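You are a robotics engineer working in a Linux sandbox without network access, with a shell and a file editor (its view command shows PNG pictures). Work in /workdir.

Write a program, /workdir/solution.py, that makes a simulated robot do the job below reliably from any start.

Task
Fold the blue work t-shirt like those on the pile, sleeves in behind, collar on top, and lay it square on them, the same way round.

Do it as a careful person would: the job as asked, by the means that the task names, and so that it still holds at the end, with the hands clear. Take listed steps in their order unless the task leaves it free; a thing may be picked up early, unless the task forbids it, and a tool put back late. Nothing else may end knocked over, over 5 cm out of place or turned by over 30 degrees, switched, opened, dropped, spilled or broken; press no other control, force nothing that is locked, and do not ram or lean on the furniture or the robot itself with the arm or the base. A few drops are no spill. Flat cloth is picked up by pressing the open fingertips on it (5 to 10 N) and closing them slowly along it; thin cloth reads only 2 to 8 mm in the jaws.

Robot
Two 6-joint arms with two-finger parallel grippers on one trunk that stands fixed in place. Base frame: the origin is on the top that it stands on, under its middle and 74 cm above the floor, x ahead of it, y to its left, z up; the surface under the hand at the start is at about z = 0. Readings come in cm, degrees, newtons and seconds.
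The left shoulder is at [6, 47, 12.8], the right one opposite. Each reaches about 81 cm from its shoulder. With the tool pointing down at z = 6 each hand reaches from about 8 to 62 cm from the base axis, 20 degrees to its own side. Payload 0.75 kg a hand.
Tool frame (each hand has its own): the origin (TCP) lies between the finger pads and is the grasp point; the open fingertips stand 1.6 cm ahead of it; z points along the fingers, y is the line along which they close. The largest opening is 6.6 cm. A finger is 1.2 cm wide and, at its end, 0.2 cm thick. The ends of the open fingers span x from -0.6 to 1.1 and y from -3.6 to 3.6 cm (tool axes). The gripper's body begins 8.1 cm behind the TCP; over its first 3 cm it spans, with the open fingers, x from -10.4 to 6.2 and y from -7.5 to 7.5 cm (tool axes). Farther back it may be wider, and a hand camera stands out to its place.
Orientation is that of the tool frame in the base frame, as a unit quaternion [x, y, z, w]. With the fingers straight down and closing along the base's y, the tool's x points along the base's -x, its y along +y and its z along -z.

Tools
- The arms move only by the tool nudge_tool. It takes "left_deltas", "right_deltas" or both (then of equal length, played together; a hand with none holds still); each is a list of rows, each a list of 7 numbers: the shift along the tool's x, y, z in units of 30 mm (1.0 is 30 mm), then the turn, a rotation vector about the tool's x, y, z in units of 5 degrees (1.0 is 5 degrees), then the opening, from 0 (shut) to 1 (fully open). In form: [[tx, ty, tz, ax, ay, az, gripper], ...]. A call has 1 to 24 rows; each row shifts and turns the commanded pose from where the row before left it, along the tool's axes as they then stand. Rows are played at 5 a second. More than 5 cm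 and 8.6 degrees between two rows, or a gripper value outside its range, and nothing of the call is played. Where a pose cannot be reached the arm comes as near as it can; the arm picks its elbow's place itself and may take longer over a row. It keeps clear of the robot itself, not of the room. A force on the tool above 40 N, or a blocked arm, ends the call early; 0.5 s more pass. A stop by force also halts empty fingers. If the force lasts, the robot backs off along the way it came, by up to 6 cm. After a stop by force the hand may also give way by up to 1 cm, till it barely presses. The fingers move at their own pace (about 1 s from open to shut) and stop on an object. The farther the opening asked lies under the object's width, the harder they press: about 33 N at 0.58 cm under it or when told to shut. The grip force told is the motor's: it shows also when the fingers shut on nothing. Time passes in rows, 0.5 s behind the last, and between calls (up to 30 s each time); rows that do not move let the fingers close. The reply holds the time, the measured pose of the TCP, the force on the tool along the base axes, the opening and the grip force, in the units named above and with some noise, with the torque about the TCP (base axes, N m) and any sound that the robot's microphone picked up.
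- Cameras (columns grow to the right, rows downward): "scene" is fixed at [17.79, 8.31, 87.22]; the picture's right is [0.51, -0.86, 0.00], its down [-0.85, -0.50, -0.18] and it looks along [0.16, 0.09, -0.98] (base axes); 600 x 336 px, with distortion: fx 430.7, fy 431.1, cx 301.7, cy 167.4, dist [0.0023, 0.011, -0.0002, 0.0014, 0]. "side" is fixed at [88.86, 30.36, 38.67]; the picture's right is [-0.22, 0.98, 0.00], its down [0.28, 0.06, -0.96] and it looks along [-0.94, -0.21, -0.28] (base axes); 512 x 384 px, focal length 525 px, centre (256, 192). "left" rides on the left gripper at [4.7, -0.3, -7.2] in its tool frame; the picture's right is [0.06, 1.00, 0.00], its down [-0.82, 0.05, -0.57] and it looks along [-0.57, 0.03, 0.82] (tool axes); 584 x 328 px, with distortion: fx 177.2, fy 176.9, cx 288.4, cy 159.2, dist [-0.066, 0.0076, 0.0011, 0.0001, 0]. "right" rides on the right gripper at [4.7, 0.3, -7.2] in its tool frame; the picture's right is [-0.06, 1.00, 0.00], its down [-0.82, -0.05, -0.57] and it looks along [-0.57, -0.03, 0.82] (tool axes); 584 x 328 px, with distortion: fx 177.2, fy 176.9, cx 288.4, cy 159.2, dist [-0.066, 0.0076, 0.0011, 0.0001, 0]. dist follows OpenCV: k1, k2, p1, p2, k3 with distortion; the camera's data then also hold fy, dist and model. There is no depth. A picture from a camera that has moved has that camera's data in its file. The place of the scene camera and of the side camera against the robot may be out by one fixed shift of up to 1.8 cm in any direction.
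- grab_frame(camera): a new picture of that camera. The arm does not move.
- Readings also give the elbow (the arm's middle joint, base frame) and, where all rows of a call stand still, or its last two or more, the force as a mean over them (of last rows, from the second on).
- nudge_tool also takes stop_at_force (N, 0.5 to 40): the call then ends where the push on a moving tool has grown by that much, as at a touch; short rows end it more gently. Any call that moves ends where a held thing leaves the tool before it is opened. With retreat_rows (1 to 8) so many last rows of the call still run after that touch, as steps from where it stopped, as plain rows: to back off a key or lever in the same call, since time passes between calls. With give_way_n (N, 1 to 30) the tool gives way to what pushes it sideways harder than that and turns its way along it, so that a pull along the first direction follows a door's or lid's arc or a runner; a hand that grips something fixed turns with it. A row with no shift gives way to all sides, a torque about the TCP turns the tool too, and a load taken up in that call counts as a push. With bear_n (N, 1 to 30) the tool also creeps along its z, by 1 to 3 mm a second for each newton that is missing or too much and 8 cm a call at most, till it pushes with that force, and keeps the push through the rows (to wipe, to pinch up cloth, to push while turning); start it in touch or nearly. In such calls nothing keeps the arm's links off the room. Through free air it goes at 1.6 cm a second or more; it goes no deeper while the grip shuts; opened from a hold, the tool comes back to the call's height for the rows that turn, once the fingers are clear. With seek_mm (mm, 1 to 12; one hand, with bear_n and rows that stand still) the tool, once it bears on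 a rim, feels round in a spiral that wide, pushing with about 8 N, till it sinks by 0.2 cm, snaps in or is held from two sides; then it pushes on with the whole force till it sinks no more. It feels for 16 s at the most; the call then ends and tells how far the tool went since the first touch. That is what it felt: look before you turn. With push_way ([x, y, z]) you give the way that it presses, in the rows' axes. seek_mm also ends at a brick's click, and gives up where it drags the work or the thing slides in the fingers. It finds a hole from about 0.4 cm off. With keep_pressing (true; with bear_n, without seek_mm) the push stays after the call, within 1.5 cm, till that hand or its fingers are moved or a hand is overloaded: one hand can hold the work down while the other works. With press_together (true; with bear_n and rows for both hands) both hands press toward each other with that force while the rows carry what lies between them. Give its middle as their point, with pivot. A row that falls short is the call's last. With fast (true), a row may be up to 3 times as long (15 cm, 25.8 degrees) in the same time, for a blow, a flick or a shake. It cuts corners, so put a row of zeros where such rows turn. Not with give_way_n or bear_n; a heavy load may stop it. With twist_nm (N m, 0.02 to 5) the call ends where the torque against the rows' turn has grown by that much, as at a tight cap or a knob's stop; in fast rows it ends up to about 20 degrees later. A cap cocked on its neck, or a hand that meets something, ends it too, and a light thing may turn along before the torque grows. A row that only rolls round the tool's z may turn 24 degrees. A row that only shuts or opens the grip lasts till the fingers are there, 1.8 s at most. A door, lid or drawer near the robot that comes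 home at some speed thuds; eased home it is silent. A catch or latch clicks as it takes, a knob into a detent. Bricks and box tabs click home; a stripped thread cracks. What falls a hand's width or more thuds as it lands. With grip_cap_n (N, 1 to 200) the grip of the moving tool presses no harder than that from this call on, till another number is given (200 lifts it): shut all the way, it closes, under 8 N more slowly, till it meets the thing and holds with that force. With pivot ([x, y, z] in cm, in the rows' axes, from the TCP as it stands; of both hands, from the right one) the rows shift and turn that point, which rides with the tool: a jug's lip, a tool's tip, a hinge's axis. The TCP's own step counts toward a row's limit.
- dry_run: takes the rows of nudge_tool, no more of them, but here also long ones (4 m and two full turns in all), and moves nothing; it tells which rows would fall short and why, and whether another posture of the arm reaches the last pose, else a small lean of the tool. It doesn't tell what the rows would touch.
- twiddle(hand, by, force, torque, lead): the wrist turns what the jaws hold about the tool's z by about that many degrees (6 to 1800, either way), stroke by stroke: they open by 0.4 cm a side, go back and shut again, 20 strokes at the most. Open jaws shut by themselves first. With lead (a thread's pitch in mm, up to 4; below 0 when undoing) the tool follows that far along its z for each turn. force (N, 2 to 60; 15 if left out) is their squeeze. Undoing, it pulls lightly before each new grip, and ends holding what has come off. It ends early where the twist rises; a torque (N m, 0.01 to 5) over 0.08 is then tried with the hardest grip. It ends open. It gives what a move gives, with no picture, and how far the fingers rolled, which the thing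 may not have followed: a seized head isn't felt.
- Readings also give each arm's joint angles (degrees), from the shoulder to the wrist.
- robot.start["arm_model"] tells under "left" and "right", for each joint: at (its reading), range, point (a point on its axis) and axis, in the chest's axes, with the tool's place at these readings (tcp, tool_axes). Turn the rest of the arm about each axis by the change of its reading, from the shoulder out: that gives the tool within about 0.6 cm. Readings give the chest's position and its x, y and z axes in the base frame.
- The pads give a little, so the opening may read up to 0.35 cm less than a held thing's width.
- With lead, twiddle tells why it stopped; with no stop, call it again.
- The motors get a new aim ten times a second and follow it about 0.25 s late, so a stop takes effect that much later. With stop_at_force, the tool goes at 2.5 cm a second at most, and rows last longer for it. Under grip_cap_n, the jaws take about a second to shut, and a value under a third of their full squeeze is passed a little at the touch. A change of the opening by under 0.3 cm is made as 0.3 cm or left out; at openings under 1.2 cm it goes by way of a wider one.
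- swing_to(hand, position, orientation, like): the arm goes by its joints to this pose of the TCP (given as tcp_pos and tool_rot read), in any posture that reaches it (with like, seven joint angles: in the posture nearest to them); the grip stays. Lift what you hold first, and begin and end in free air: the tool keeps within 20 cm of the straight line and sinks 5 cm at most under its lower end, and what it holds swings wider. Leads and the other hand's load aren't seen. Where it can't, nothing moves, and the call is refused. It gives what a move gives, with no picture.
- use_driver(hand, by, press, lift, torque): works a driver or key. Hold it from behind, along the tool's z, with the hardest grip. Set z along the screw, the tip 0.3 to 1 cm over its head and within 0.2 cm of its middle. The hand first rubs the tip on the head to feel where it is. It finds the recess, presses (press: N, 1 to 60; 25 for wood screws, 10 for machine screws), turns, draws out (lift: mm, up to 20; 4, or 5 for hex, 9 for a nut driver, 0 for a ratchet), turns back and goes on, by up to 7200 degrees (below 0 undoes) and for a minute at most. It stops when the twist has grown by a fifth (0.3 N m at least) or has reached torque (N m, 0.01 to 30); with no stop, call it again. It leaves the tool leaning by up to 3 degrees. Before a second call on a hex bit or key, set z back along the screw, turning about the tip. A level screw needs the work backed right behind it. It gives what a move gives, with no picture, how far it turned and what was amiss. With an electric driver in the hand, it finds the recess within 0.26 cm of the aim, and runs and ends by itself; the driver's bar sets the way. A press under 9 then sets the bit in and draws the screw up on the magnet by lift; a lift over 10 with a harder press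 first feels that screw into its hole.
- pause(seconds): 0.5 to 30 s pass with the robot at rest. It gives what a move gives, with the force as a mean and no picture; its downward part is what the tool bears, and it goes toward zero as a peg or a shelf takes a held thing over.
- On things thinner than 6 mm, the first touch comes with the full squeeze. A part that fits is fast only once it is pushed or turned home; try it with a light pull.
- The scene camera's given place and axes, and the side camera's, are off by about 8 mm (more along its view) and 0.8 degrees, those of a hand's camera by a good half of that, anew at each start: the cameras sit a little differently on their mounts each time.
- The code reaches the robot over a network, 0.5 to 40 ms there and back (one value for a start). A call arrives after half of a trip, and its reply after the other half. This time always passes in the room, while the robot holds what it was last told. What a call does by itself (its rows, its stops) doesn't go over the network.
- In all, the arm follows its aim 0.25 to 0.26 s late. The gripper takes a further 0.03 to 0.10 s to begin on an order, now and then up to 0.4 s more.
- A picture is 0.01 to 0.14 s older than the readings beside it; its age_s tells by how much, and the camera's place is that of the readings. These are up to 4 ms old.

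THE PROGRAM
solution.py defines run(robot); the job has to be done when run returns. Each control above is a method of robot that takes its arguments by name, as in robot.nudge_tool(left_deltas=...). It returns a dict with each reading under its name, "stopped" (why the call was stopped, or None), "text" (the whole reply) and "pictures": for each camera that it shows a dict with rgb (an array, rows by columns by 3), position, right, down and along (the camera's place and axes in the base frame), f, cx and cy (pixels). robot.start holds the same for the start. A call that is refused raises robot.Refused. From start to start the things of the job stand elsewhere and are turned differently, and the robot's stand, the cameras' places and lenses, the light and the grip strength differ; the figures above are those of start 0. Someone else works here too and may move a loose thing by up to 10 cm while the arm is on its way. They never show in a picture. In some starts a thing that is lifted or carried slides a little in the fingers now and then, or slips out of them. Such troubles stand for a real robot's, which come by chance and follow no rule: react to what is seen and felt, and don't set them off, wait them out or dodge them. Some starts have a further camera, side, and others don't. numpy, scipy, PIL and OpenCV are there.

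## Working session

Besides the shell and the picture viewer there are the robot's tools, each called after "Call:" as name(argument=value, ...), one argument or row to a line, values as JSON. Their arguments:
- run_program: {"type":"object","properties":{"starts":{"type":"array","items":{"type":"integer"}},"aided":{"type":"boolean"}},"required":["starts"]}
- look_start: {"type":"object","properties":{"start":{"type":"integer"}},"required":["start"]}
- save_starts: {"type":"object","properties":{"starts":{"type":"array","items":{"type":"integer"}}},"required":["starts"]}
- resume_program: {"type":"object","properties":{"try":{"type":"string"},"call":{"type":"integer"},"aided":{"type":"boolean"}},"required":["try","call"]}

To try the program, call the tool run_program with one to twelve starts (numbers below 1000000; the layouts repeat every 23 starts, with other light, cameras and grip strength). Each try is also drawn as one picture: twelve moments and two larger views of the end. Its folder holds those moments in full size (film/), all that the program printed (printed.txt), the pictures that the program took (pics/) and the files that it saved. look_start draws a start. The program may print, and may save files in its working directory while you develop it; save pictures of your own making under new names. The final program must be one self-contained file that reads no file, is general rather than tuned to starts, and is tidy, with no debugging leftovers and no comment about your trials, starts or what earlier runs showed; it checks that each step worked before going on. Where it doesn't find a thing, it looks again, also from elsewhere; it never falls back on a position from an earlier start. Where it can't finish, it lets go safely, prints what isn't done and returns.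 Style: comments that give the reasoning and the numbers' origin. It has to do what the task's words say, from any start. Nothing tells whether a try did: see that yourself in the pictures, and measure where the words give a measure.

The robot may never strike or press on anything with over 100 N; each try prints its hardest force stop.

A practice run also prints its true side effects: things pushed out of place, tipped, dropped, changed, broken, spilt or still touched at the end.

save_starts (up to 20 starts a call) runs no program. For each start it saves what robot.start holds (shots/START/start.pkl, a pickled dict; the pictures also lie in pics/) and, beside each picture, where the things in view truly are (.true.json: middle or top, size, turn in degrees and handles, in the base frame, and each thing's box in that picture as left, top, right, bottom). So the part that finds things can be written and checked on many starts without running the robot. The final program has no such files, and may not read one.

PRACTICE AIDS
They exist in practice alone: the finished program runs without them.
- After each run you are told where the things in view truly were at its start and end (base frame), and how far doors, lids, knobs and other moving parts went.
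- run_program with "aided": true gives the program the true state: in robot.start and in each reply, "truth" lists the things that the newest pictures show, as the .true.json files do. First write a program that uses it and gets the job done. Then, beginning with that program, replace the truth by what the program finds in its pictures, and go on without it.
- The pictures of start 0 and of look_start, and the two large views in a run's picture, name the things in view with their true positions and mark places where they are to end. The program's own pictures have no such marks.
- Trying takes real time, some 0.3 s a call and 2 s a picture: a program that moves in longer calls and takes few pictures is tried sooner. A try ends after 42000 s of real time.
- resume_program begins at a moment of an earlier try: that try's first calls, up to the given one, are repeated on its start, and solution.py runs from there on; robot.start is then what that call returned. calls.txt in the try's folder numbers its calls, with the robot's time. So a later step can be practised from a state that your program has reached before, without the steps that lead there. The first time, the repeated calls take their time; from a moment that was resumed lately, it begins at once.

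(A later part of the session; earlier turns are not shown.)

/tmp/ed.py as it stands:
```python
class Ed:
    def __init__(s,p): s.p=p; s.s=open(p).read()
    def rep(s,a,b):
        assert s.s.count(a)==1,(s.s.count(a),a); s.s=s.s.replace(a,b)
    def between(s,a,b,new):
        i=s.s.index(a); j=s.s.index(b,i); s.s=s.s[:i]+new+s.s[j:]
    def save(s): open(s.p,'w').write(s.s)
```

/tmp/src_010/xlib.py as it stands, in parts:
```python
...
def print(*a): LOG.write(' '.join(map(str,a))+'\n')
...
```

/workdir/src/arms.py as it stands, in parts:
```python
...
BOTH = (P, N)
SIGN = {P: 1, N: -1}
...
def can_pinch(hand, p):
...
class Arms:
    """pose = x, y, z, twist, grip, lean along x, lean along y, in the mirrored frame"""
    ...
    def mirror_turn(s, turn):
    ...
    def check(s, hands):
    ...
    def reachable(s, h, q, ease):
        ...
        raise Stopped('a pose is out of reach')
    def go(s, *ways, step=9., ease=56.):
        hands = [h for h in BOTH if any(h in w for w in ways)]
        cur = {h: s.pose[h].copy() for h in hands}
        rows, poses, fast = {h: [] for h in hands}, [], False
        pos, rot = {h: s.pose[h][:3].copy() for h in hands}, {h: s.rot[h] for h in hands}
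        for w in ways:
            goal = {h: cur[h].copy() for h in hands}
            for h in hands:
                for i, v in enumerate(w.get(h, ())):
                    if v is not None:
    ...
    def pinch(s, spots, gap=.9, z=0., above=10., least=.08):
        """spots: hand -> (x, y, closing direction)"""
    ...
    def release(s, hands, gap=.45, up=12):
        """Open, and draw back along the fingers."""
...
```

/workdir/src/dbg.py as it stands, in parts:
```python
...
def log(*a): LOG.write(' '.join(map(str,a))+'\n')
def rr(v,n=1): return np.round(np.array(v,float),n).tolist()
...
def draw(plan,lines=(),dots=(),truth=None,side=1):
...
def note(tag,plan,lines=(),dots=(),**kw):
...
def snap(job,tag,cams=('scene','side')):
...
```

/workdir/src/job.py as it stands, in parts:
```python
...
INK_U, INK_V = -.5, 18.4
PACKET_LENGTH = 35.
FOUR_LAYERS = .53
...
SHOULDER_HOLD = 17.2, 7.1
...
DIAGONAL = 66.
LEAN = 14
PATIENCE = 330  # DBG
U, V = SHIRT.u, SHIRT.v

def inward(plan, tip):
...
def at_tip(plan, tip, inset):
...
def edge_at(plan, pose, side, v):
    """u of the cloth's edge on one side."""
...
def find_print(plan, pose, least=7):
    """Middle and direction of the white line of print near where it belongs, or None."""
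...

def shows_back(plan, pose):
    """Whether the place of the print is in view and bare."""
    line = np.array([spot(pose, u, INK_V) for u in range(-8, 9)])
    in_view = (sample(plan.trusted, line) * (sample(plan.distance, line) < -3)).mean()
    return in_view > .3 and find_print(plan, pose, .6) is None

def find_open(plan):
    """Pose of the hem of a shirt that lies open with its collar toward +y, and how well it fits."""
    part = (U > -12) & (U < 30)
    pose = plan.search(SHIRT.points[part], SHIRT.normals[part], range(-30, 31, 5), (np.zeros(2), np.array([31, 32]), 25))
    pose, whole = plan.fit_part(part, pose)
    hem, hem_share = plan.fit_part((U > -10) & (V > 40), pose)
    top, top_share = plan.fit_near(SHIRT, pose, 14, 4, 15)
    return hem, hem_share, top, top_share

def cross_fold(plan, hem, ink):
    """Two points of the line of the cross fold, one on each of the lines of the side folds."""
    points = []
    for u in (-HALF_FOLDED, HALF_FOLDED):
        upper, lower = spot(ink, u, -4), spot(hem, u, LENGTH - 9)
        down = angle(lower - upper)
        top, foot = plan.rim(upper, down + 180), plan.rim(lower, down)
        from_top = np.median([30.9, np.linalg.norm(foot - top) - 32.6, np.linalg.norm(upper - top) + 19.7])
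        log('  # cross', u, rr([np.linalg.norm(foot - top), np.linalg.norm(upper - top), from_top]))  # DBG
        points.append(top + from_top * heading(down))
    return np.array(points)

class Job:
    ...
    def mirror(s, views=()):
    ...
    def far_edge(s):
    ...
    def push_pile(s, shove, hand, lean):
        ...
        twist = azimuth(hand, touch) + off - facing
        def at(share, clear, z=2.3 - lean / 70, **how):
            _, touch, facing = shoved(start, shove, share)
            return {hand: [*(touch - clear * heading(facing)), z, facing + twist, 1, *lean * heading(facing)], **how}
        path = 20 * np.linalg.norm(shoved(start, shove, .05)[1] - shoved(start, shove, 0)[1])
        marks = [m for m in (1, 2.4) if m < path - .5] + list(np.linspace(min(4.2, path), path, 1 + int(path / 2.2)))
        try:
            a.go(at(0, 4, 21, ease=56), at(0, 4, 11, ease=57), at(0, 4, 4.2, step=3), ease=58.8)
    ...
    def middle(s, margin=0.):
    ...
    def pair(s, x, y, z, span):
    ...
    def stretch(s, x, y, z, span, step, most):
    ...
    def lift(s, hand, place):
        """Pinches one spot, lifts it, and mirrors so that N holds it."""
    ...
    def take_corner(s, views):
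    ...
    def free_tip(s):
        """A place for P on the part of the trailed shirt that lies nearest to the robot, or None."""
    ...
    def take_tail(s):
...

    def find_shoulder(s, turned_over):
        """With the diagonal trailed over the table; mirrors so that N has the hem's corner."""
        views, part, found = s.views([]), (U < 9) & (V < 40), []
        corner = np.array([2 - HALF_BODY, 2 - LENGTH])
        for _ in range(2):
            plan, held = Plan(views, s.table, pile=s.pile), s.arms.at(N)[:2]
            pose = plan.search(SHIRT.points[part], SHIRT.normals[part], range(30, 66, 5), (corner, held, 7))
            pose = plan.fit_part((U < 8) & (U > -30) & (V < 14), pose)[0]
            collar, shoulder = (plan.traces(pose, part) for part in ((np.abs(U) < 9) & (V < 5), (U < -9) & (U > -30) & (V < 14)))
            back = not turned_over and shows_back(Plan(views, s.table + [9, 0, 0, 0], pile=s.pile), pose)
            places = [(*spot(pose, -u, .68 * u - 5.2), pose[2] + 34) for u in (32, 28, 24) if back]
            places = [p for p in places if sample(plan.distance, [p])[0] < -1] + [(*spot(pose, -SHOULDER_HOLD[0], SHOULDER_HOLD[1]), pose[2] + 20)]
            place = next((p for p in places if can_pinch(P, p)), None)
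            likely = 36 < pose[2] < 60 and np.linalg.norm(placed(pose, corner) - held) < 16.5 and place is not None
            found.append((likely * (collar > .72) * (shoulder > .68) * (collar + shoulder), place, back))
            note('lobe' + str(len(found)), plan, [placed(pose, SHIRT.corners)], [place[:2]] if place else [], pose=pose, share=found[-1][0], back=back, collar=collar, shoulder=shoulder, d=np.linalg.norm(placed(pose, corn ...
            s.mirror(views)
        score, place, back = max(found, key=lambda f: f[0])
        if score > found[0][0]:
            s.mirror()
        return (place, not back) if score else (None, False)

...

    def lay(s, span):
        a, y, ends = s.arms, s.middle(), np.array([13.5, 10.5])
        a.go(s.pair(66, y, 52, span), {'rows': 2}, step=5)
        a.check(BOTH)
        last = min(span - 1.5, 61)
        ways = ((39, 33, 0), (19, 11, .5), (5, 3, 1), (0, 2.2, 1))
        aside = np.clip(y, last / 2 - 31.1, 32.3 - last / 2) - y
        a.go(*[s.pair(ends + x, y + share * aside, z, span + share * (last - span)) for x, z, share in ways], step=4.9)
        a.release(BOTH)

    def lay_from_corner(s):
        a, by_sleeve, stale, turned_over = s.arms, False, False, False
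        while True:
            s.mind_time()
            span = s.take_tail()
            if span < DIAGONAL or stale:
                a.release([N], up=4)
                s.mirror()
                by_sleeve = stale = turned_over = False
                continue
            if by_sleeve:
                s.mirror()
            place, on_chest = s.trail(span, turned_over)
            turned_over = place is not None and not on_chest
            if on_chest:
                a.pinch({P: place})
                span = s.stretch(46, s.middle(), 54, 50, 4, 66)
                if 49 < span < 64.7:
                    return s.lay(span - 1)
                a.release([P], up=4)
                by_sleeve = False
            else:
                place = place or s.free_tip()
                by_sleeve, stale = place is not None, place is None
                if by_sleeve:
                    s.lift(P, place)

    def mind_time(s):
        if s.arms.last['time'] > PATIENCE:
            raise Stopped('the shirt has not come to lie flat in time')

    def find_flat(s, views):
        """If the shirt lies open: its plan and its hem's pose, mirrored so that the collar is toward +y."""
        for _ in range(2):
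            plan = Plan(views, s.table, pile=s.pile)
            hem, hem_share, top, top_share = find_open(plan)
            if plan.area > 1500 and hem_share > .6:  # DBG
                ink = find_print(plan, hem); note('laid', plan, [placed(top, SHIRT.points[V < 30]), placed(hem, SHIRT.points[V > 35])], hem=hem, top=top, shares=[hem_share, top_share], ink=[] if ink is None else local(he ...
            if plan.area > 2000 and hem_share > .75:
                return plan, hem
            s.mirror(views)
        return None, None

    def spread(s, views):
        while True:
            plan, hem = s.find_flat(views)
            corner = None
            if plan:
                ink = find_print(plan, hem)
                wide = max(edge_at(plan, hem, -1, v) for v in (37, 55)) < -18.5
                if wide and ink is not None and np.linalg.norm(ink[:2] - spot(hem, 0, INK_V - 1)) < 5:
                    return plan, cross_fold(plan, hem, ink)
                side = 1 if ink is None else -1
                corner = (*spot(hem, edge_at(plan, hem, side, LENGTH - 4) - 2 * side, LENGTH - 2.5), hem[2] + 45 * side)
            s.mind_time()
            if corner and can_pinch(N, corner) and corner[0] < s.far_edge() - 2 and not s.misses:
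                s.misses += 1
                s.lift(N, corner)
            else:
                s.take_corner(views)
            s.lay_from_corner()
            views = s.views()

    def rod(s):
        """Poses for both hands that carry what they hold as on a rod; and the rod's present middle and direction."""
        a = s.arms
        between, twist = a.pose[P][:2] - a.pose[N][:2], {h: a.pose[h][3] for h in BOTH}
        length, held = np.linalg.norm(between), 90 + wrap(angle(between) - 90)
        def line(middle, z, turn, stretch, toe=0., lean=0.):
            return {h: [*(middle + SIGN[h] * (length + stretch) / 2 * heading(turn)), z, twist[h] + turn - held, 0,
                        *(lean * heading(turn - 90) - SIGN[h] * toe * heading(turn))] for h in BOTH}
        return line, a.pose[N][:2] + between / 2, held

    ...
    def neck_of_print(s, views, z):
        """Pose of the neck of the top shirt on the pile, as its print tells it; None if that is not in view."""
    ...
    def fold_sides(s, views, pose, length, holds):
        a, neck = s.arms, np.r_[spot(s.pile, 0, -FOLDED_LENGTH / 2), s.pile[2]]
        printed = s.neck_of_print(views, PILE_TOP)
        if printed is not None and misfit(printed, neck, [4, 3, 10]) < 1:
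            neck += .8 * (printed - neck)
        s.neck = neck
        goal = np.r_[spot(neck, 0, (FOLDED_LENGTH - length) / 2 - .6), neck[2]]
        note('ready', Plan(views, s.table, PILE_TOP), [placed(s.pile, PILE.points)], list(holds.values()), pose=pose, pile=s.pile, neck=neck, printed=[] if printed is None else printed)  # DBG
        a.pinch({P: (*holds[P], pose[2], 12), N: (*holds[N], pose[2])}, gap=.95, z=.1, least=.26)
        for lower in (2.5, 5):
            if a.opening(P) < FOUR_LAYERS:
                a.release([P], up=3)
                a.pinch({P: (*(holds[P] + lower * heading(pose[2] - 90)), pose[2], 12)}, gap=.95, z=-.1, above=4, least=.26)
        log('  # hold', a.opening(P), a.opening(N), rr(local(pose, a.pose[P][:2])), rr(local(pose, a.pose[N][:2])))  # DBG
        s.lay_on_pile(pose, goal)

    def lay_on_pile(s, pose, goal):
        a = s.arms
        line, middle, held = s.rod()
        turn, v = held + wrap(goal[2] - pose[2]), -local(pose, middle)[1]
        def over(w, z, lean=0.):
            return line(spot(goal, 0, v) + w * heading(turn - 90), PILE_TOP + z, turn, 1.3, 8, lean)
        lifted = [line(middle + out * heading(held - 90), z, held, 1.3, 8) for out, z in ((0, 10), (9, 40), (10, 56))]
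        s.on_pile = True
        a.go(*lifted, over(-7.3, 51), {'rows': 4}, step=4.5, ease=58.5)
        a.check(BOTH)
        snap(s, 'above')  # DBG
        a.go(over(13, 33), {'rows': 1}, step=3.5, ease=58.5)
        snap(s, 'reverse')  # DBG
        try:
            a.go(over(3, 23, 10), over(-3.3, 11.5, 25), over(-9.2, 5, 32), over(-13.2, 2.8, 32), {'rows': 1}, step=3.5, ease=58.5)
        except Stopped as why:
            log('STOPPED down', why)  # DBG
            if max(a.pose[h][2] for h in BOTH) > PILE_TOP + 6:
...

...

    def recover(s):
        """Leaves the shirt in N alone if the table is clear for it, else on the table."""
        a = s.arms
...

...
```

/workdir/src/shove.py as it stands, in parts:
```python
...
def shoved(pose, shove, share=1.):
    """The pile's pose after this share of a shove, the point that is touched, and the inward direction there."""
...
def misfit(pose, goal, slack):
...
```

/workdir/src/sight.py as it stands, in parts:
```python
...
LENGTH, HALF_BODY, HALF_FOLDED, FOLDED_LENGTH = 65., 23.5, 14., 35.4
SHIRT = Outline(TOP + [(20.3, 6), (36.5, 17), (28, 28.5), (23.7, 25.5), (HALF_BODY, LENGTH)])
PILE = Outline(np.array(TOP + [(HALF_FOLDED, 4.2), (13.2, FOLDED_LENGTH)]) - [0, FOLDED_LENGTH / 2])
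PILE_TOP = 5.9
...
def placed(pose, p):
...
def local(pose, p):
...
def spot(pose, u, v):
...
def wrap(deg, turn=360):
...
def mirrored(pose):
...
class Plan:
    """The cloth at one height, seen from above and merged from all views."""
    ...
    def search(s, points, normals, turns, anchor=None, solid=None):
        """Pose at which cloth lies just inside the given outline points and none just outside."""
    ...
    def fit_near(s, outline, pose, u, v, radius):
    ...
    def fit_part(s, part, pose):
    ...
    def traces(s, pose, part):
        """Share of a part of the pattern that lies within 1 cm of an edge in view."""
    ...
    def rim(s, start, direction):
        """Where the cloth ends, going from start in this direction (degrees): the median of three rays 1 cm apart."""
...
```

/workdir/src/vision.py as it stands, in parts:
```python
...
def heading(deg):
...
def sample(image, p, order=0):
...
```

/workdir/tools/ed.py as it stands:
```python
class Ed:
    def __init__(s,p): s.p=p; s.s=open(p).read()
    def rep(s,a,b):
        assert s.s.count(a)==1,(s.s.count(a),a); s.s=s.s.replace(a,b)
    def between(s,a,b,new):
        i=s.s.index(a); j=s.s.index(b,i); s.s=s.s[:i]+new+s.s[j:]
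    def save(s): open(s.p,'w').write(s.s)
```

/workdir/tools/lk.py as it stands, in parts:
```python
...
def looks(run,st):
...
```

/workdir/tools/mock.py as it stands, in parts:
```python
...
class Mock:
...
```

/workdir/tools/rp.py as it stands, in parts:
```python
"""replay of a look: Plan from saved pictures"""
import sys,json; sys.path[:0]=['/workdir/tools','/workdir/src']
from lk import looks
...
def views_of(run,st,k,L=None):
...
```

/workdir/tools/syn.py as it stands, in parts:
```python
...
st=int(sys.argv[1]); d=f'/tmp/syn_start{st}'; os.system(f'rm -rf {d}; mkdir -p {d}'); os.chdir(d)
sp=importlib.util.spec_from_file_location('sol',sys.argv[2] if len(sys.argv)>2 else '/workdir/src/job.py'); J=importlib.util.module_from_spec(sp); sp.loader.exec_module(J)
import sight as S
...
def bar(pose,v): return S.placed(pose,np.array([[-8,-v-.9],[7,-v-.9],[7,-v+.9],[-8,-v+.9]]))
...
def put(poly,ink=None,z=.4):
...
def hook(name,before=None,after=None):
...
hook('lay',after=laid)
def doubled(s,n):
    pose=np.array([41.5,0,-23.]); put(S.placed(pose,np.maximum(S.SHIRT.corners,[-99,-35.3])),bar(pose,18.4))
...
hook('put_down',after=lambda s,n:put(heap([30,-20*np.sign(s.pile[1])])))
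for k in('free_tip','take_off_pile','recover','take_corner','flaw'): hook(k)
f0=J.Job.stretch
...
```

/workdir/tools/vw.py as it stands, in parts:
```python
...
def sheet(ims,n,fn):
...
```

```bash
cd /workdir; cat > /tmp/e2.py <<'EOF'
import sys; sys.path.insert(0,'/workdir/tools')
from ed import Ed
e=Ed('/workdir/src/job.py')
e.rep("PACKET_LENGTH = 35.","PACKET_LENGTH = 35.8")
e.rep("[30.9, np.linalg.norm(foot - top) - 32.6, np.linalg.norm(upper - top) + 19.7]","[31.6, np.linalg.norm(foot - top) - 31.9, np.linalg.norm(upper - top) + 20.4]")
e.between("def shows_back(plan, pose):","def find_open(plan):",'''def side_holds(plan, pose, side):
    """Where to take an open shirt by the shoulder and the hem's corner of one side; None if that cannot be done."""
    cloth = GRID[plan.cloth]
    shoulders = [(*spot(pose, side * (SHOULDER_HOLD[0] - inset), SHOULDER_HOLD[1]), pose[2] - 20 * side) for inset in (0, 1.5, 3)]
    shoulders = [p for p in shoulders if sample(plan.distance, [p])[0] < -1.2 and can_pinch(P, p)]
    tip = cloth[(local(pose, cloth) @ [.7 * side, -1]).argmax()]
    corners = [p for p in (at_tip(plan, tip, inset) for inset in (2.6, 4, 5.5)) if sample(plan.distance, [p])[0] < -1.2 and can_pinch(N, p)]
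    return {P: shoulders[0], N: corners[0]} if shoulders and corners else None

''')
e.rep('''        def at(share, clear, z=2.3 - lean / 70, **how):
            _, touch, facing = shoved(start, shove, share)
            return {hand: [*(touch - clear * heading(facing)), z, facing + twist, 1, *lean * heading(facing)], **how}
''','''        def at(share, clear, z=2.3 - lean / 70, **how):
            _, touch, facing = shoved(start, shove, share)
            p = touch - clear * heading(facing)
            off_table = (SIDES @ p > np.nan_to_num(s.table, nan=99) - 1.5).any()
            return {hand: [*p, z + .9 * off_table, facing + twist, 1, *lean * heading(facing)], **how}
''')
e.between("    def find_shoulder(s, turned_over):","    def lay(s, span):",'''    def sees_print(s, views, pose):
        """Whether any of the print shows on a trailed shirt, which may reach past the table's edge."""
        return find_print(Plan(views, s.table + [9, 0, 0, 0], pile=s.pile), pose, .6) is not None

    def find_shoulder(s):
        """With the diagonal trailed over the table; mirrors so that N has the hem's corner."""
        views, part, found = s.views([]), (U < 9) & (V < 40), []
        corner = np.array([2 - HALF_BODY, 2 - LENGTH])
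        for _ in range(2):
            plan, held = Plan(views, s.table, pile=s.pile), s.arms.at(N)[:2]
            pose = plan.search(SHIRT.points[part], SHIRT.normals[part], range(30, 66, 5), (corner, held, 7))
            pose = plan.fit_part((U < 8) & (U > -30) & (V < 14), pose)[0]
            collar, shoulder = (plan.traces(pose, part) for part in ((np.abs(U) < 9) & (V < 5), (U < -9) & (U > -30) & (V < 14)))
            place = (*spot(pose, -SHOULDER_HOLD[0], SHOULDER_HOLD[1]), pose[2] + 20)
            likely = 36 < pose[2] < 60 and np.linalg.norm(placed(pose, corner) - held) < 16.5 and can_pinch(P, place)
            score = likely * (collar > .68) * (shoulder > .68) * (collar + shoulder)
            found.append((score, place, score > 0 and s.sees_print(views, pose)))
            note('lobe' + str(len(found)), plan, [placed(pose, SHIRT.corners)], [place[:2]], pose=pose, share=score, back=not found[-1][2], collar=collar, shoulder=shoulder, d=np.linalg.norm(placed(pose, corner) - held))  # DBG
            s.mirror(views)
        score, place, chest_up = max(found, key=lambda f: f[0])
        if score > found[0][0]:
            s.mirror()
        return place if score else None, chest_up

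    def trail(s, span):
        a, y, far = s.arms, s.middle(6), min(s.far_edge() + 7, 67)
        a.go(s.pair(22, y, 50, span), {'rows': 2}, *[s.pair(x, y, z, span) for x, z in ((40, 30), (56, 12), (far, 6))], step=4.9)
        a.check(BOTH)
        found = s.find_shoulder()
        a.go(*[s.pair(far - back, s.middle(6), z, span - slack) for back, z, slack in ((8, 13, 2), (18, 14, 4), (19, 5, 20))], step=6)
        a.release([P])
        return found

    def hang_by_side(s, holds):
        """Lifts the shirt by one side and gives the span to hold it at. If that is not a side's length, P lets go."""
        s.arms.pinch(holds, gap=.9 if len(holds) == 1 else .75)
        span = s.stretch(46, s.middle(), 54, 50, 4, 66)
        if 49 < span < 64.7:
            return span - 1
        s.arms.release([P], up=4)

    def change_sides(s, span, surely):
        """Trails the hanging shirt out and takes it by its other side, unless that would put its back on top."""
        a, y, part = s.arms, s.middle(2), U < -8
        a.go(s.pair(22, y, 55, span), {'rows': 2}, *[s.pair(x, y, z, span) for x, z in ((44, 32), (62, 14), (70, 7))], step=4.9)
        a.check(BOTH)
        views = s.views([])
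        plan = Plan(views, s.table, pile=s.pile)
        pose = plan.search(SHIRT.points[part], SHIRT.normals[part], range(-20, 21, 5), (np.multiply(SHOULDER_HOLD, [1, -1]), a.at(P)[:2], 12))
        pose, share = plan.fit_part(part, pose)
        pose, top_share = plan.fit_near(SHIRT, pose, -18, 5, 14)
        holds = side_holds(plan, pose, -1) if max(share, top_share) > .65 else None
        note('other', plan, [placed(pose, SHIRT.corners)], [p[:2] for p in (holds or {}).values()], pose=pose, share=share, top=top_share, surely=surely)  # DBG
        if holds and not (surely or s.sees_print(views, pose)):
            return span
        back = min(s.far_edge() - 5, 64)
        a.go(s.pair((70 + back) / 2, y, 11, span - 1), s.pair(back, y, 9, span - 2), s.pair(back, y, 3.5, span - 4), step=6)
        a.release(BOTH if holds else [P])
        return holds and s.hang_by_side(holds)

''')
e.between("    def lay_from_corner(s):","    def mind_time(s):",'''    def lay_from_corner(s):
        a, by_sleeve, stale = s.arms, False, False
        while True:
            s.mind_time()
            span = s.take_tail()
            if span < DIAGONAL or stale:
                a.release([N], up=4)
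                s.mirror()
                by_sleeve = stale = False
                continue
            if by_sleeve:
                s.mirror()
            shoulder, chest_up = s.trail(span)
            if shoulder is None:
                tip = s.free_tip()
                by_sleeve, stale = tip is not None, tip is None
                if by_sleeve:
                    s.lift(P, tip)
                continue
            span, by_sleeve = s.hang_by_side({P: shoulder}), False
            if span and not chest_up:
                span = s.change_sides(span, surely=False)
            if span:
                return s.lay(span)

''')
e.between("    def find_flat(s, views):","    def rod(s):",'''    def find_flat(s, views):
        """Plan and fit of the shirt, mirrored so that, if it lies open, its collar is toward +y."""
        found = []
        for _ in range(2):
            plan = Plan(views, s.table, pile=s.pile)
            hem, hem_share, top, top_share = find_open(plan)
            found.append((plan, hem if hem_share > .75 else None, top if top_share > .8 else None, hem_share + top_share))
            if plan.area > 1500:  # DBG
                ink = find_print(plan, hem); note('laid' + 'b' * (len(found) - 1), plan, [placed(top, SHIRT.points[V < 30]), placed(hem, SHIRT.points[V > 35])], hem=hem, top=top, shares=[hem_share, top_share], ink=[] if ink is None else local(hem, ink[:2]), near=[edge_at(plan, hem, -1, v) for v in (37, 55)])  # DBG
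            if plan.area < 1800:
                return plan, None, None
            if found[-1][3] > max(1.75, found[0][3] - .01) or found[-1][3] > found[0][3]:
                return found[-1][:3]
            s.mirror(views)
        return found[0][:3]

    def spread(s, views):
        retaken = 0
        while True:
            plan, hem, top = s.find_flat(views)
            pose = top if hem is None else hem
            ink = None if pose is None else find_print(plan, pose)
            if hem is not None and ink is not None:
                wide = max(edge_at(plan, hem, -1, v) for v in (37, 55)) < -18.5
                if wide and np.linalg.norm(ink[:2] - spot(hem, 0, INK_V - 1)) < 5:
                    return plan, cross_fold(plan, hem, ink)
            s.mind_time()
            holds = top is not None and retaken < 2 and not s.misses and side_holds(plan, top, -1 if ink is None else 1)
            if holds:
                note('side', plan, dots=[p[:2] for p in holds.values()])  # DBG
                s.misses, retaken = 1, retaken + 1
                span = s.hang_by_side(holds)
                s.misses = 0
                span = span and s.change_sides(span, surely=True)
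            else:
                span, retaken = None, 0
                s.take_corner(views)
            if span:
                s.lay(span)
            else:
                s.lay_from_corner()
            views = s.views()

''')
e.save()
EOF
python3 /tmp/e2.py; cat > /tmp/far.py <<'EOF'
import sys,re,os; sys.path[:0]=['/workdir/tools','/workdir/src']; os.chdir('/tmp')
from rp import *
import job as J
ims=[]
for st in sys.argv[2:]:
    run=sys.argv[1]; L=looks(run,st)
    for k,l in enumerate(L):
        if l['tag']!='down': continue
        V,l=views_of(run,st,k,L); plan=Plan(V,l['table']+[9,0,0,0],PILE_TOP+2.2); pile=l['pile']
        prof=[local(pile,plan.rim(spot(pile,6,v),pile[2]))[0] for v in range(-12,17,3)]
        t=L[k+1]['truth']; sl=t.get('slab2',t.get('slab2.0')) or L[k-3]['truth'].get('slab2'); m=np.array([1,l['side']])
        sp=np.r_[sl['centre'][:2],sl['yaw']]; sp=sp if l['side']>0 else mirrored(sp)
        c=[local(pile,np.array(q[:2])*m).round(1).tolist() for q in t['tee']['corners']]
        print(st,np.round(prof,1),'true',sorted(q for q in c if q[0]>0),'pile err',local(pile,sp[:2]).round(1),round(wrap(sp[2]-pile[2]),1))
        im=J.draw(plan,[placed(pile,PILE.points)]); ims.append(cv2.resize(im[int((82-66)*8):int((82-5)*8),int((100-58)*8):int((100+4)*8)],None,fx=.9,fy=.9))
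from vw import sheet
sheet(ims,4,'/workdir/out/a.png')
EOF
python3 /tmp/far.py 024 58 60 62 47 48 55 56
```

```text
58 [13.9 13.7 13.6 13.7 13.9 14.5 14.8 15.4 16.2 12.5] true [[14.6, 13.2], [15.0, -13.9]] pile err [0.5 0.1] 0.2
60 [14.2 15.  15.  15.2 15.8 16.3 16.7 17.1 17.3 17.6] true [[14.0, 14.0], [17.0, -16.4]] pile err [ 0.8 -0.1] 3.3
62 [12.2 13.4 13.4 13.5 14.7 15.9 17.2 18.  18.7 18.8] true [[14.2, 12.0], [18.1, -16.2]] pile err [0.3 0.1] -1.1
62 [13.4 13.8 14.  14.2 14.5 15.4 15.2 14.9 16.  16.1] true [[14.2, 14.2], [15.9, -16.4]] pile err [0.1 0.2] -0.5
47 [14.  14.5 14.6 14.5 14.3 14.5 14.6 14.8 14.7 15.5] true [[13.1, -18.6], [14.8, 13.3]] pile err [ 0.1 -0.4] -3.1
48 [13.8 14.7 14.6 14.5 14.3 14.5 15.1 15.6 16.3 17. ] true [[15.5, 12.3], [16.3, -16.2]] pile err [0.6 0.5] 0.8
55 [13.3 13.8 15.6 16.1 15.8 15.5 15.3 15.7 15.9 14.3] true [[12.2, 15.8], [15.8, -14.9]] pile err [-0.  -0.1] -0.7
56 [12.6 13.8 13.6 13.7 14.3 14.9 15.5 16.1 17.3 21.5] true [[12.6, 13.2], [17.8, -16.1]] pile err [0.2 0. ] -1.3
```

View /workdir/out/a.png

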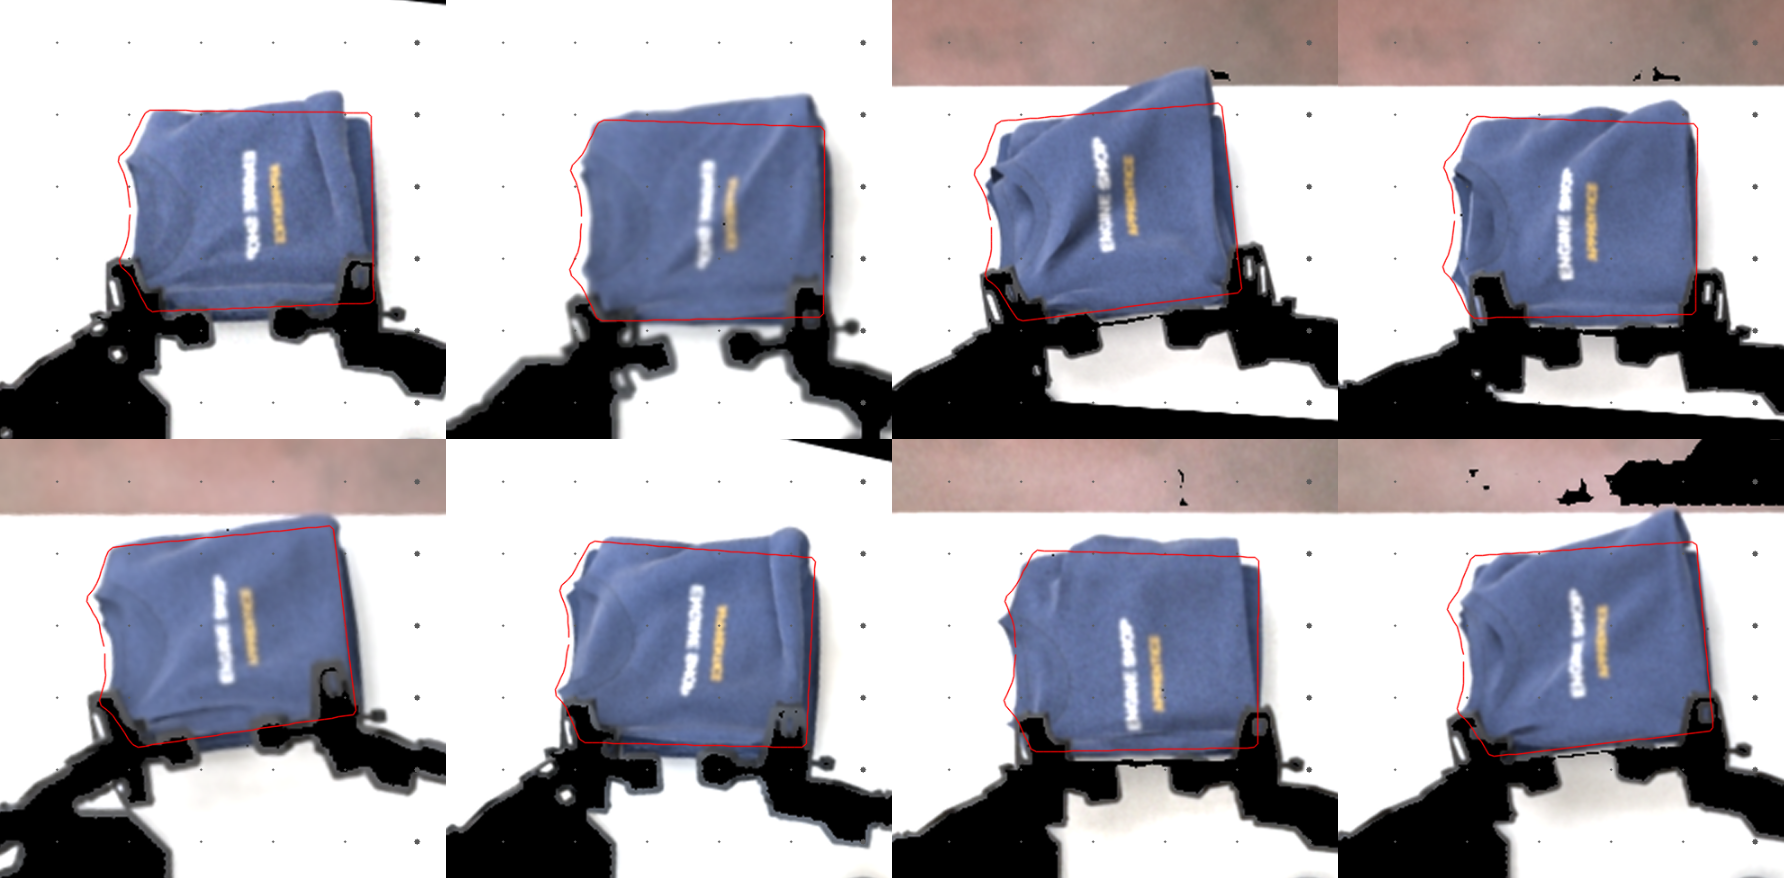

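```bash
cd /workdir; cat > /tmp/e3.py <<'EOF'
import sys; sys.path.insert(0,'/workdir/tools')
from ed import Ed
e=Ed('/workdir/src/arms.py')
e.rep('''    def go(s, *ways, step=9., ease=56.):
''','''    def squared(s, h, q, along, ease):
        """Pose q, twisted so that the jaws close across this direction however far the reach tilts them."""
        def cost(twist):
            jaws = s.mirror_turn(s.reachable(h, np.r_[q[:3], twist, q[4:]], ease)[1]).apply([0, 1, 0])
            return (jaws[:2] @ heading(along))**2 + ((twist - q[3]) / 200)**2
        return [*q[:3], min(q[3] + np.arange(-60, 61, 6), key=cost), *q[4:]]
    def go(s, *ways, step=9., ease=56.):
''')
e.save()
e=Ed('/workdir/src/job.py')
e.rep("SIGN[h] * toe * heading(turn))] for h in BOTH}","SIGN[h] * np.broadcast_to(toe, 2)[i] * heading(turn))] for i, h in enumerate(BOTH)}")
e.rep("a.pinch({P: (*holds[P], pose[2], 12), N: (*holds[N], pose[2])}, gap=.95, z=.1, least=.26)","a.pinch({P: (*holds[P], pose[2], 12), N: (*holds[N], pose[2], TOE[1] - 8)}, gap=.95, z=.1, least=.26)")
e.rep("LEAN = 14\n","LEAN = 14\nTOE = 8, 8\nTOE = 8, (8, 36)[ST // 2 % 2]  # DBG\n")
e.rep("PATIENCE = 330  # DBG","PATIENCE = 300  # DBG")
e.between("    def lay_on_pile(s, pose, goal):","    def recover(s):",'''    def far_fold(s):
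        """How far the far fold lies beyond its place at P's end and at N's; zeros if the scene camera does not see it."""
        plan = Plan(s.views([]), s.table + [12, 0, 0, 0], PILE_TOP + 2.2)
        u, v = (local(s.neck, GRID[plan.cloth]) * [1, -1]).T
        if not sample(plan.known, [spot(s.neck, 17, 10), spot(s.neck, 19, 30)]).any():
            return np.zeros(2)
        reach = np.array([u[(v > a) & (v < b) & (u < 24)].max(initial=13) for a, b in ((6, 13), (25, 34))])
        note('far', plan, [placed(s.neck, PILE.points - [0, FOLDED_LENGTH / 2])], reach=reach, neck=s.neck)  # DBG
        return reach - [14., 14.4]

    def lay_on_pile(s, pose, goal):
        a = s.arms
        line, middle, held = s.rod()
        turn, v = held + wrap(goal[2] - pose[2]), -local(pose, middle)[1]
        aside, apart = np.array([.8, -3.5]), np.linalg.norm(a.pose[P][:2] - a.pose[N][:2])
        square = True
        def over(w, z, share, lean=0.):
            skew = turn + share * np.degrees((aside[1] - aside[0]) / apart)
            way = line(spot(goal, 0, v) + (w + share * aside.mean()) * heading(turn - 90), PILE_TOP + z, skew, 1.3, TOE, lean)
            if not square: return way  # DBG
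            return {h: a.squared(h, np.array(way[h]), skew, 58.5) for h in BOTH}
        lifted = [line(middle + out * heading(held - 90), z, held, 1.3, TOE) for out, z in ((0, 10), (9, 40), (10, 56))]
        s.on_pile = True
        for count in range(5):
            square = count > 1 or (count + ST) % 2 == 0; log('  # lay', count, square, TOE, rr(aside))  # DBG
            a.go(*lifted, over(-7.3, 51, 1), {'rows': 4}, step=4.5, ease=58.5)
            a.check(BOTH)
            snap(s, 'above', ('side',))  # DBG
            a.go(over(2.8, 42, 1), over(13, 33, 1), {'rows': 1}, step=3.5, ease=58.5)
            snap(s, 'reverse', ('side',))  # DBG
            try:
                a.go(over(3, 23, .5, 10), over(-3.3, 11.5, 0, 25), over(-9.2, 5, 0, 32), over(-13.2, 2.8, 0, 32), {'rows': 1}, step=3.5, ease=58.5)
            except Stopped as why:
                log('STOPPED down', why)  # DBG
                if max(a.pose[h][2] for h in BOTH) > PILE_TOP + 6:
                    raise
            snap(s, 'down', ('side',))  # DBG
            beyond = s.far_fold()
            if count == 0: lifted = over(-11, 8, 0, 28), over(-4, 26, .5, 5), over(-7.3, 53, 1); continue  # DBG
            if np.abs(beyond).max() < .75 + .15 * count:
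                break
            aside = np.clip(aside - 1.6 * beyond, -10, 4)
            lifted = over(-11, 8, 0, 28), over(-4, 26, .5, 5), over(-7.3, 53, 1)
        a.release(BOTH)

    def flaw(s, views):
        """What is wrong with the shirt as it lies on the pile, or None."""
        hull, neck = Plan(views, s.table, PILE_TOP + 1.5, hanging=True), s.neck_of_print(views, PILE_TOP + 2.5)
        parts, centre = ndimage.label(hull.cloth)[0], np.r_[spot(s.neck, 0, FOLDED_LENGTH / 2), s.neck[2]]
        outline = local(centre, GRID[hull.cloth & (parts == sample(parts, [centre[:2]])[0])])
        beyond = np.percentile(outline @ SIDES.T, 99.8, axis=0) - [14.3, 14.3, 18.6, 18.6] if len(outline) else np.full(4, 99)
        if neck is not None:
            off = np.r_[local(centre, spot(neck, 0, FOLDED_LENGTH / 2)), neck[2] - centre[2]]
        note('done', hull, [placed(centre, PILE.points)], pile=s.pile, off=[] if neck is None else off, beyond=beyond)  # DBG
        snap(s, 'end', ('side',))  # DBG
        if neck is None:
            return 'the chest is not on top'
        if misfit(off, 0, [2.5, 3, 9]) > 1:
            return 'the shirt is not square with the one below'
        if beyond.max() > 1.8:
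            return 'the shirt sticks out over the pile'

''')
e.save()
EOF
python3 /tmp/e3.py; python3 - <<'EOF'
import sys; sys.path.insert(0,'/workdir/tools')
from ed import Ed
e=Ed('/workdir/tools/syn.py')
e.rep("def doubled(s,n):",'''def other(s,n):
    pose=np.array([54,33,0.]); put(S.placed(pose,np.minimum(S.SHIRT.corners,[17,99])),bar(pose,18.4) if n>1 else None)
hook('change_sides',before=other)
def doubled(s,n):''')
e.rep("for k in('free_tip',","for k in('far_fold','hang_by_side','free_tip',")
e.save()
EOF
timeout 580 python3 tools/syn.py 2 2>&1 | tail -12 | cut -c1-1800; grep -E "STOPPED|other|side |far |clipped" /tmp/syn_start2/log.txt | cut -c1-200 | head -40
```

```text
push_pile 1 4; push_pile 2 14; take_corner 1 24; take_tail 1 29; find_shoulder 1 49; free_tip 1 53; take_tail 2 62; find_shoulder 2 82; free_tip 2 86; take_tail 3 87; take_tail 4 105; find_shoulder 3 125; hang_by_side 1 129; change_sides 1 138; lay 1 143; hang_by_side 2 154; change_sides 2 163; hang_by_side 3 171; lay 2 180; double 1 190; push_pile 3 210; push_pile 4 218; push_pile 5 225; lay_on_pile 1 278; far_fold 1 290; far_fold 2 300; far_fold 3 310; far_fold 4 321; far_fold 5 331; flaw 1 335; recover 1 335; take_off_pile 1 337; put_down 1 341; push_pile 6 351; push_pile 7 360; take_corner 2 369; take_tail 5 374; find_shoulder 4 394; hang_by_side 4 398; lay 3 407; double 2 417; push_pile 8 434; push_pile 9 443; lay_on_pile 2 495; far_fold 6 507; far_fold 7 518; far_fold 8 528; far_fold 9 538; far_fold 10 549; flaw 2 552; push_pile 10 553; push_pile 11 562; 
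END 570.6000000000001 [  30.0103806   -14.86275397 -106.76619763] [30.1, -15.1, 4.9] -106.0
  # 13 other {'pose': [53.89, 33.03, 0.01], 'share': 0.98, 'top': 1.0, 'surely': 0.0} area 2617 dots [[36.7, 25.9], [32.5, -30.1]]
  # 14 side {} area 3189 dots [[14.7, 25.0], [10.5, -31.1]]
  # 15 other {'pose': [53.89, 33.03, 0.01], 'share': 0.98, 'top': 1.0, 'surely': 1.0} area 2617 dots [[36.7, 25.9], [32.5, -30.1]]
  # 25 far {'reach': [13.0, 13.0], 'neck': [36.67, 43.65, 0.65]} area 2482 dots []
  # 29 far {'reach': [13.0, 13.0], 'neck': [36.67, 43.65, 0.65]} area 2482 dots []
  # 33 far {'reach': [13.0, 13.0], 'neck': [36.67, 43.65, 0.65]} area 2482 dots []
  # 37 far {'reach': [13.0, 13.0], 'neck': [36.67, 43.65, 0.65]} area 2482 dots []
   clipped N [53.2, 10.7, 38.9] [52.3, 9.6, 38.4]
   clipped N [53.2, 10.7, 38.9] [52.3, 9.6, 38.4]
  # 41 far {'reach': [13.0, 13.0], 'neck': [36.67, 43.65, 0.65]} area 2482 dots []
STOPPED flaw the shirt sticks out over the pile
   clipped N [32.0, 20.0, 55.0] [30.4, 15.9, 52.4]
  # 58 far {'reach': [13.0, 13.0], 'neck': [37.6, 44.12, -1.48]} area 2479 dots []
  # 62 far {'reach': [13.0, 13.0], 'neck': [37.6, 44.12, -1.48]} area 2479 dots []
  # 66 far {'reach': [13.0, 13.0], 'neck': [37.6, 44.12, -1.48]} area 2479 dots []
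  # 70 far {'reach': [13.0, 13.0], 'neck': [37.6, 44.12, -1.48]} area 2479 dots []
   clipped N [52.9, 10.5, 38.9] [52.2, 9.7, 38.5]
   clipped N [52.9, 10.5, 38.9] [52.2, 9.7, 38.5]
  # 74 far {'reach': [13.0, 13.0], 'neck': [37.6, 44.12, -1.48]} area 2479 dots []
```

```bash
cd /workdir; grep -A9 "# lay 2" /tmp/syn_start2/log.txt | grep "^t=" | head -4 | cut -c1-170; grep -A9 "# lay 1" /tmp/syn_start2/log.txt | grep "^t=" | head -4 | cut -c1-170; cat > /tmp/t.py <<'EOF'
import sys,os; os.chdir('/tmp'); sys.path[:0]=['/workdir/tools','/workdir/src']
from mock import *
import job as J
from job import *
a=Arms(Mock(0))
for toe in (8,36):
  for w,z,lean in ((-7.3,51,0),(2.8,42,0),(13,33,0),(3,23,10),(-3.3,11.5,25),(-9.2,5,32),(-13.2,2.8,32)):
    out=[]
    for h,y,tw in ((P,35,-90),(N,10,90)):
        q=np.array([37+w,y,5.9+z,tw,0,lean,-SIGN[h]*(8 if h==P else toe)],float)
        for qq in (q,np.array(a.squared(h,q,90,58.5))):
            R=a.reachable(h,qq,58.5)[1]; out.append(f'{qq[3]:.0f} jaws{R.apply([0,1,0]).round(2)} f{R.apply([0,0,1]).round(2)}' if qq is not q else f'{R.apply([0,1,0]).round(2)}')
    print(toe,w,*out)
EOF
python3 /tmp/t.py
```

```text
t=304.5 w=22 n=19 P[32.0, 29.6, 56.9, -106.9] t51 e[0.0, -0.0, 0.0] F[-1.0, -1.0, 0.0] o0.25 N[28.4, 10.6, 56.9, 73.1] t96 e[-0.0, -0.0, -0.0] F[-1.0, -0.0, -0.0] o0.25
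t=306.8 w=22 n=9 P[52.3, 29.9, 38.9, -100.9] t30 e[0.0, -0.0, 0.0] F[-1.0, -1.0, 0.0] o0.25 N[48.7, 10.8, 38.9, 91.1] t86 e[-0.0, 0.0, -0.0] F[-1.0, -0.0, -0.0] o0.25
t=310.3 w=22 n=15 P[23.6, 29.7, 8.7, -89.3] t33 e[0.0, 0.0, 0.0] F[-1.0, -1.0, 0.0] o0.25 N[23.8, 10.3, 8.7, 102.7] t48 e[-0.0, -0.0, -0.0] F[-1.0, -0.0, -0.0] o0.25
t=314.7 w=22 n=19 P[33.6, 29.7, 56.9, -104.9] t52 e[0.0, -0.0, 0.0] F[-1.0, -1.0, 0.0] o0.25 N[30.6, 10.5, 56.9, 69.1] t99 e[-0.0, -0.0, -0.0] F[-1.0, -0.0, -0.0] o0.25
t=294.3 w=21 n=19 P[30.5, 29.6, 56.9, -102.9] t49 e[0.0, -0.0, 0.0] F[-1.0, -1.0, 0.0] o0.25 N[26.1, 10.6, 56.9, 77.1] t93 e[-0.0, -0.0, -0.0] F[-1.0, -0.0, -0.0] o0.25
t=296.6 w=21 n=9 P[50.8, 29.8, 38.9, -102.9] t27 e[0.0, -0.0, 0.0] F[-1.0, -1.0, 0.0] o0.25 N[46.4, 10.8, 38.9, 77.1] t80 e[-0.0, 0.0, -0.0] F[-1.0, -0.0, -0.0] o0.25
t=300.1 w=21 n=15 P[23.6, 29.7, 8.7, -89.3] t33 e[0.0, 0.0, 0.0] F[-1.0, -1.0, 0.0] o0.25 N[23.8, 10.3, 8.7, 90.7] t48 e[-0.0, -0.0, -0.0] F[-1.0, -0.0, -0.0] o0.25
t=304.5 w=22 n=19 P[32.0, 29.6, 56.9, -106.9] t51 e[0.0, -0.0, 0.0] F[-1.0, -1.0, 0.0] o0.25 N[28.4, 10.6, 56.9, 73.1] t96 e[-0.0, -0.0, -0.0] F[-1.0, -0.0, -0.0] o0.25
8 -7.3 [0.79 0.11 0.61] -96 jaws[0.76 0.01 0.65] f[ 0.59 -0.44 -0.68] [-0.86  0.34 -0.38] 132 jaws[-0.38  0.22 -0.9 ] f[0.33 0.94 0.09]
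8 2.8 [0.92 0.03 0.4 ] -90 jaws[0.92 0.03 0.4 ] f[ 0.39 -0.28 -0.88] [-0.8   0.34 -0.5 ] 126 jaws[-0.4   0.1  -0.91] f[ 0.45  0.89 -0.1 ]
8 13 [0.95 0.01 0.31] -90 jaws[0.95 0.01 0.31] f[ 0.3  -0.22 -0.93] [-0.71  0.37 -0.59] 126 jaws[-0.31  0.06 -0.95] f[ 0.54  0.83 -0.12]
8 3 [0.98 0.01 0.17] -90 jaws[0.98 0.01 0.17] f[ 0.17 -0.14 -0.98] [-0.88  0.19 -0.44] 102 jaws[-0.83  0.02 -0.55] f[ 0.45  0.61 -0.65]
8 -3.3 [0.91 0.03 0.42] -90 jaws[0.91 0.03 0.42] f[ 0.42 -0.13 -0.9 ] [-0.88  0.09 -0.47] 96 jaws[-0.87 -0.01 -0.5 ] f[ 0.48  0.25 -0.84]
8 -9.2 [0.85 0.04 0.53] -90 jaws[0.85 0.04 0.53] f[ 0.53 -0.13 -0.84] [-0.85  0.04 -0.53] 90 jaws[-0.85  0.04 -0.53] f[ 0.53  0.13 -0.84]
8 -13.2 [0.85 0.04 0.53] -90 jaws[0.85 0.04 0.53] f[ 0.53 -0.13 -0.84] [-0.85  0.04 -0.53] 90 jaws[-0.85  0.04 -0.53] f[ 0.53  0.13 -0.84]
36 -7.3 [0.79 0.11 0.61] -96 jaws[0.76 0.01 0.65] f[ 0.59 -0.44 -0.68] [-0.92  0.2  -0.35] 78 jaws[-0.97  0.18 -0.14] f[0.16 0.98 0.13]
36 2.8 [0.92 0.03 0.4 ] -90 jaws[0.92 0.03 0.4 ] f[ 0.39 -0.28 -0.88] [-0.88  0.2  -0.43] 108 jaws[-0.71  0.16 -0.69] f[ 0.23  0.97 -0.02]
36 13 [0.95 0.01 0.31] -90 jaws[0.95 0.01 0.31] f[ 0.3  -0.22 -0.93] [-0.8   0.26 -0.54] 120 jaws[-0.43  0.16 -0.89] f[0.29 0.96 0.03]
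36 3 [0.98 0.01 0.17] -90 jaws[0.98 0.01 0.17] f[ 0.17 -0.14 -0.98] [-0.96  0.09 -0.26] 96 jaws[-0.94  0.02 -0.34] f[ 0.25  0.73 -0.64]
36 -3.3 [0.91 0.03 0.42] -90 jaws[0.91 0.03 0.42] f[ 0.42 -0.13 -0.9 ] [-0.91  0.13 -0.4 ] 96 jaws[-0.89  0.04 -0.45] f[ 0.4   0.57 -0.72]
36 -9.2 [0.85 0.04 0.53] -90 jaws[0.85 0.04 0.53] f[ 0.53 -0.13 -0.84] [-0.85  0.17 -0.5 ] 102 jaws[-0.8  -0.01 -0.6 ] f[ 0.5   0.56 -0.67]
36 -13.2 [0.85 0.04 0.53] -90 jaws[0.85 0.04 0.53] f[ 0.53 -0.13 -0.84] [-0.85  0.17 -0.5 ] 102 jaws[-0.8  -0.01 -0.6 ] f[ 0.5   0.56 -0.67]
```

```bash
cd /workdir; cp -r src bak/src_025
```

```text
(no output)
```

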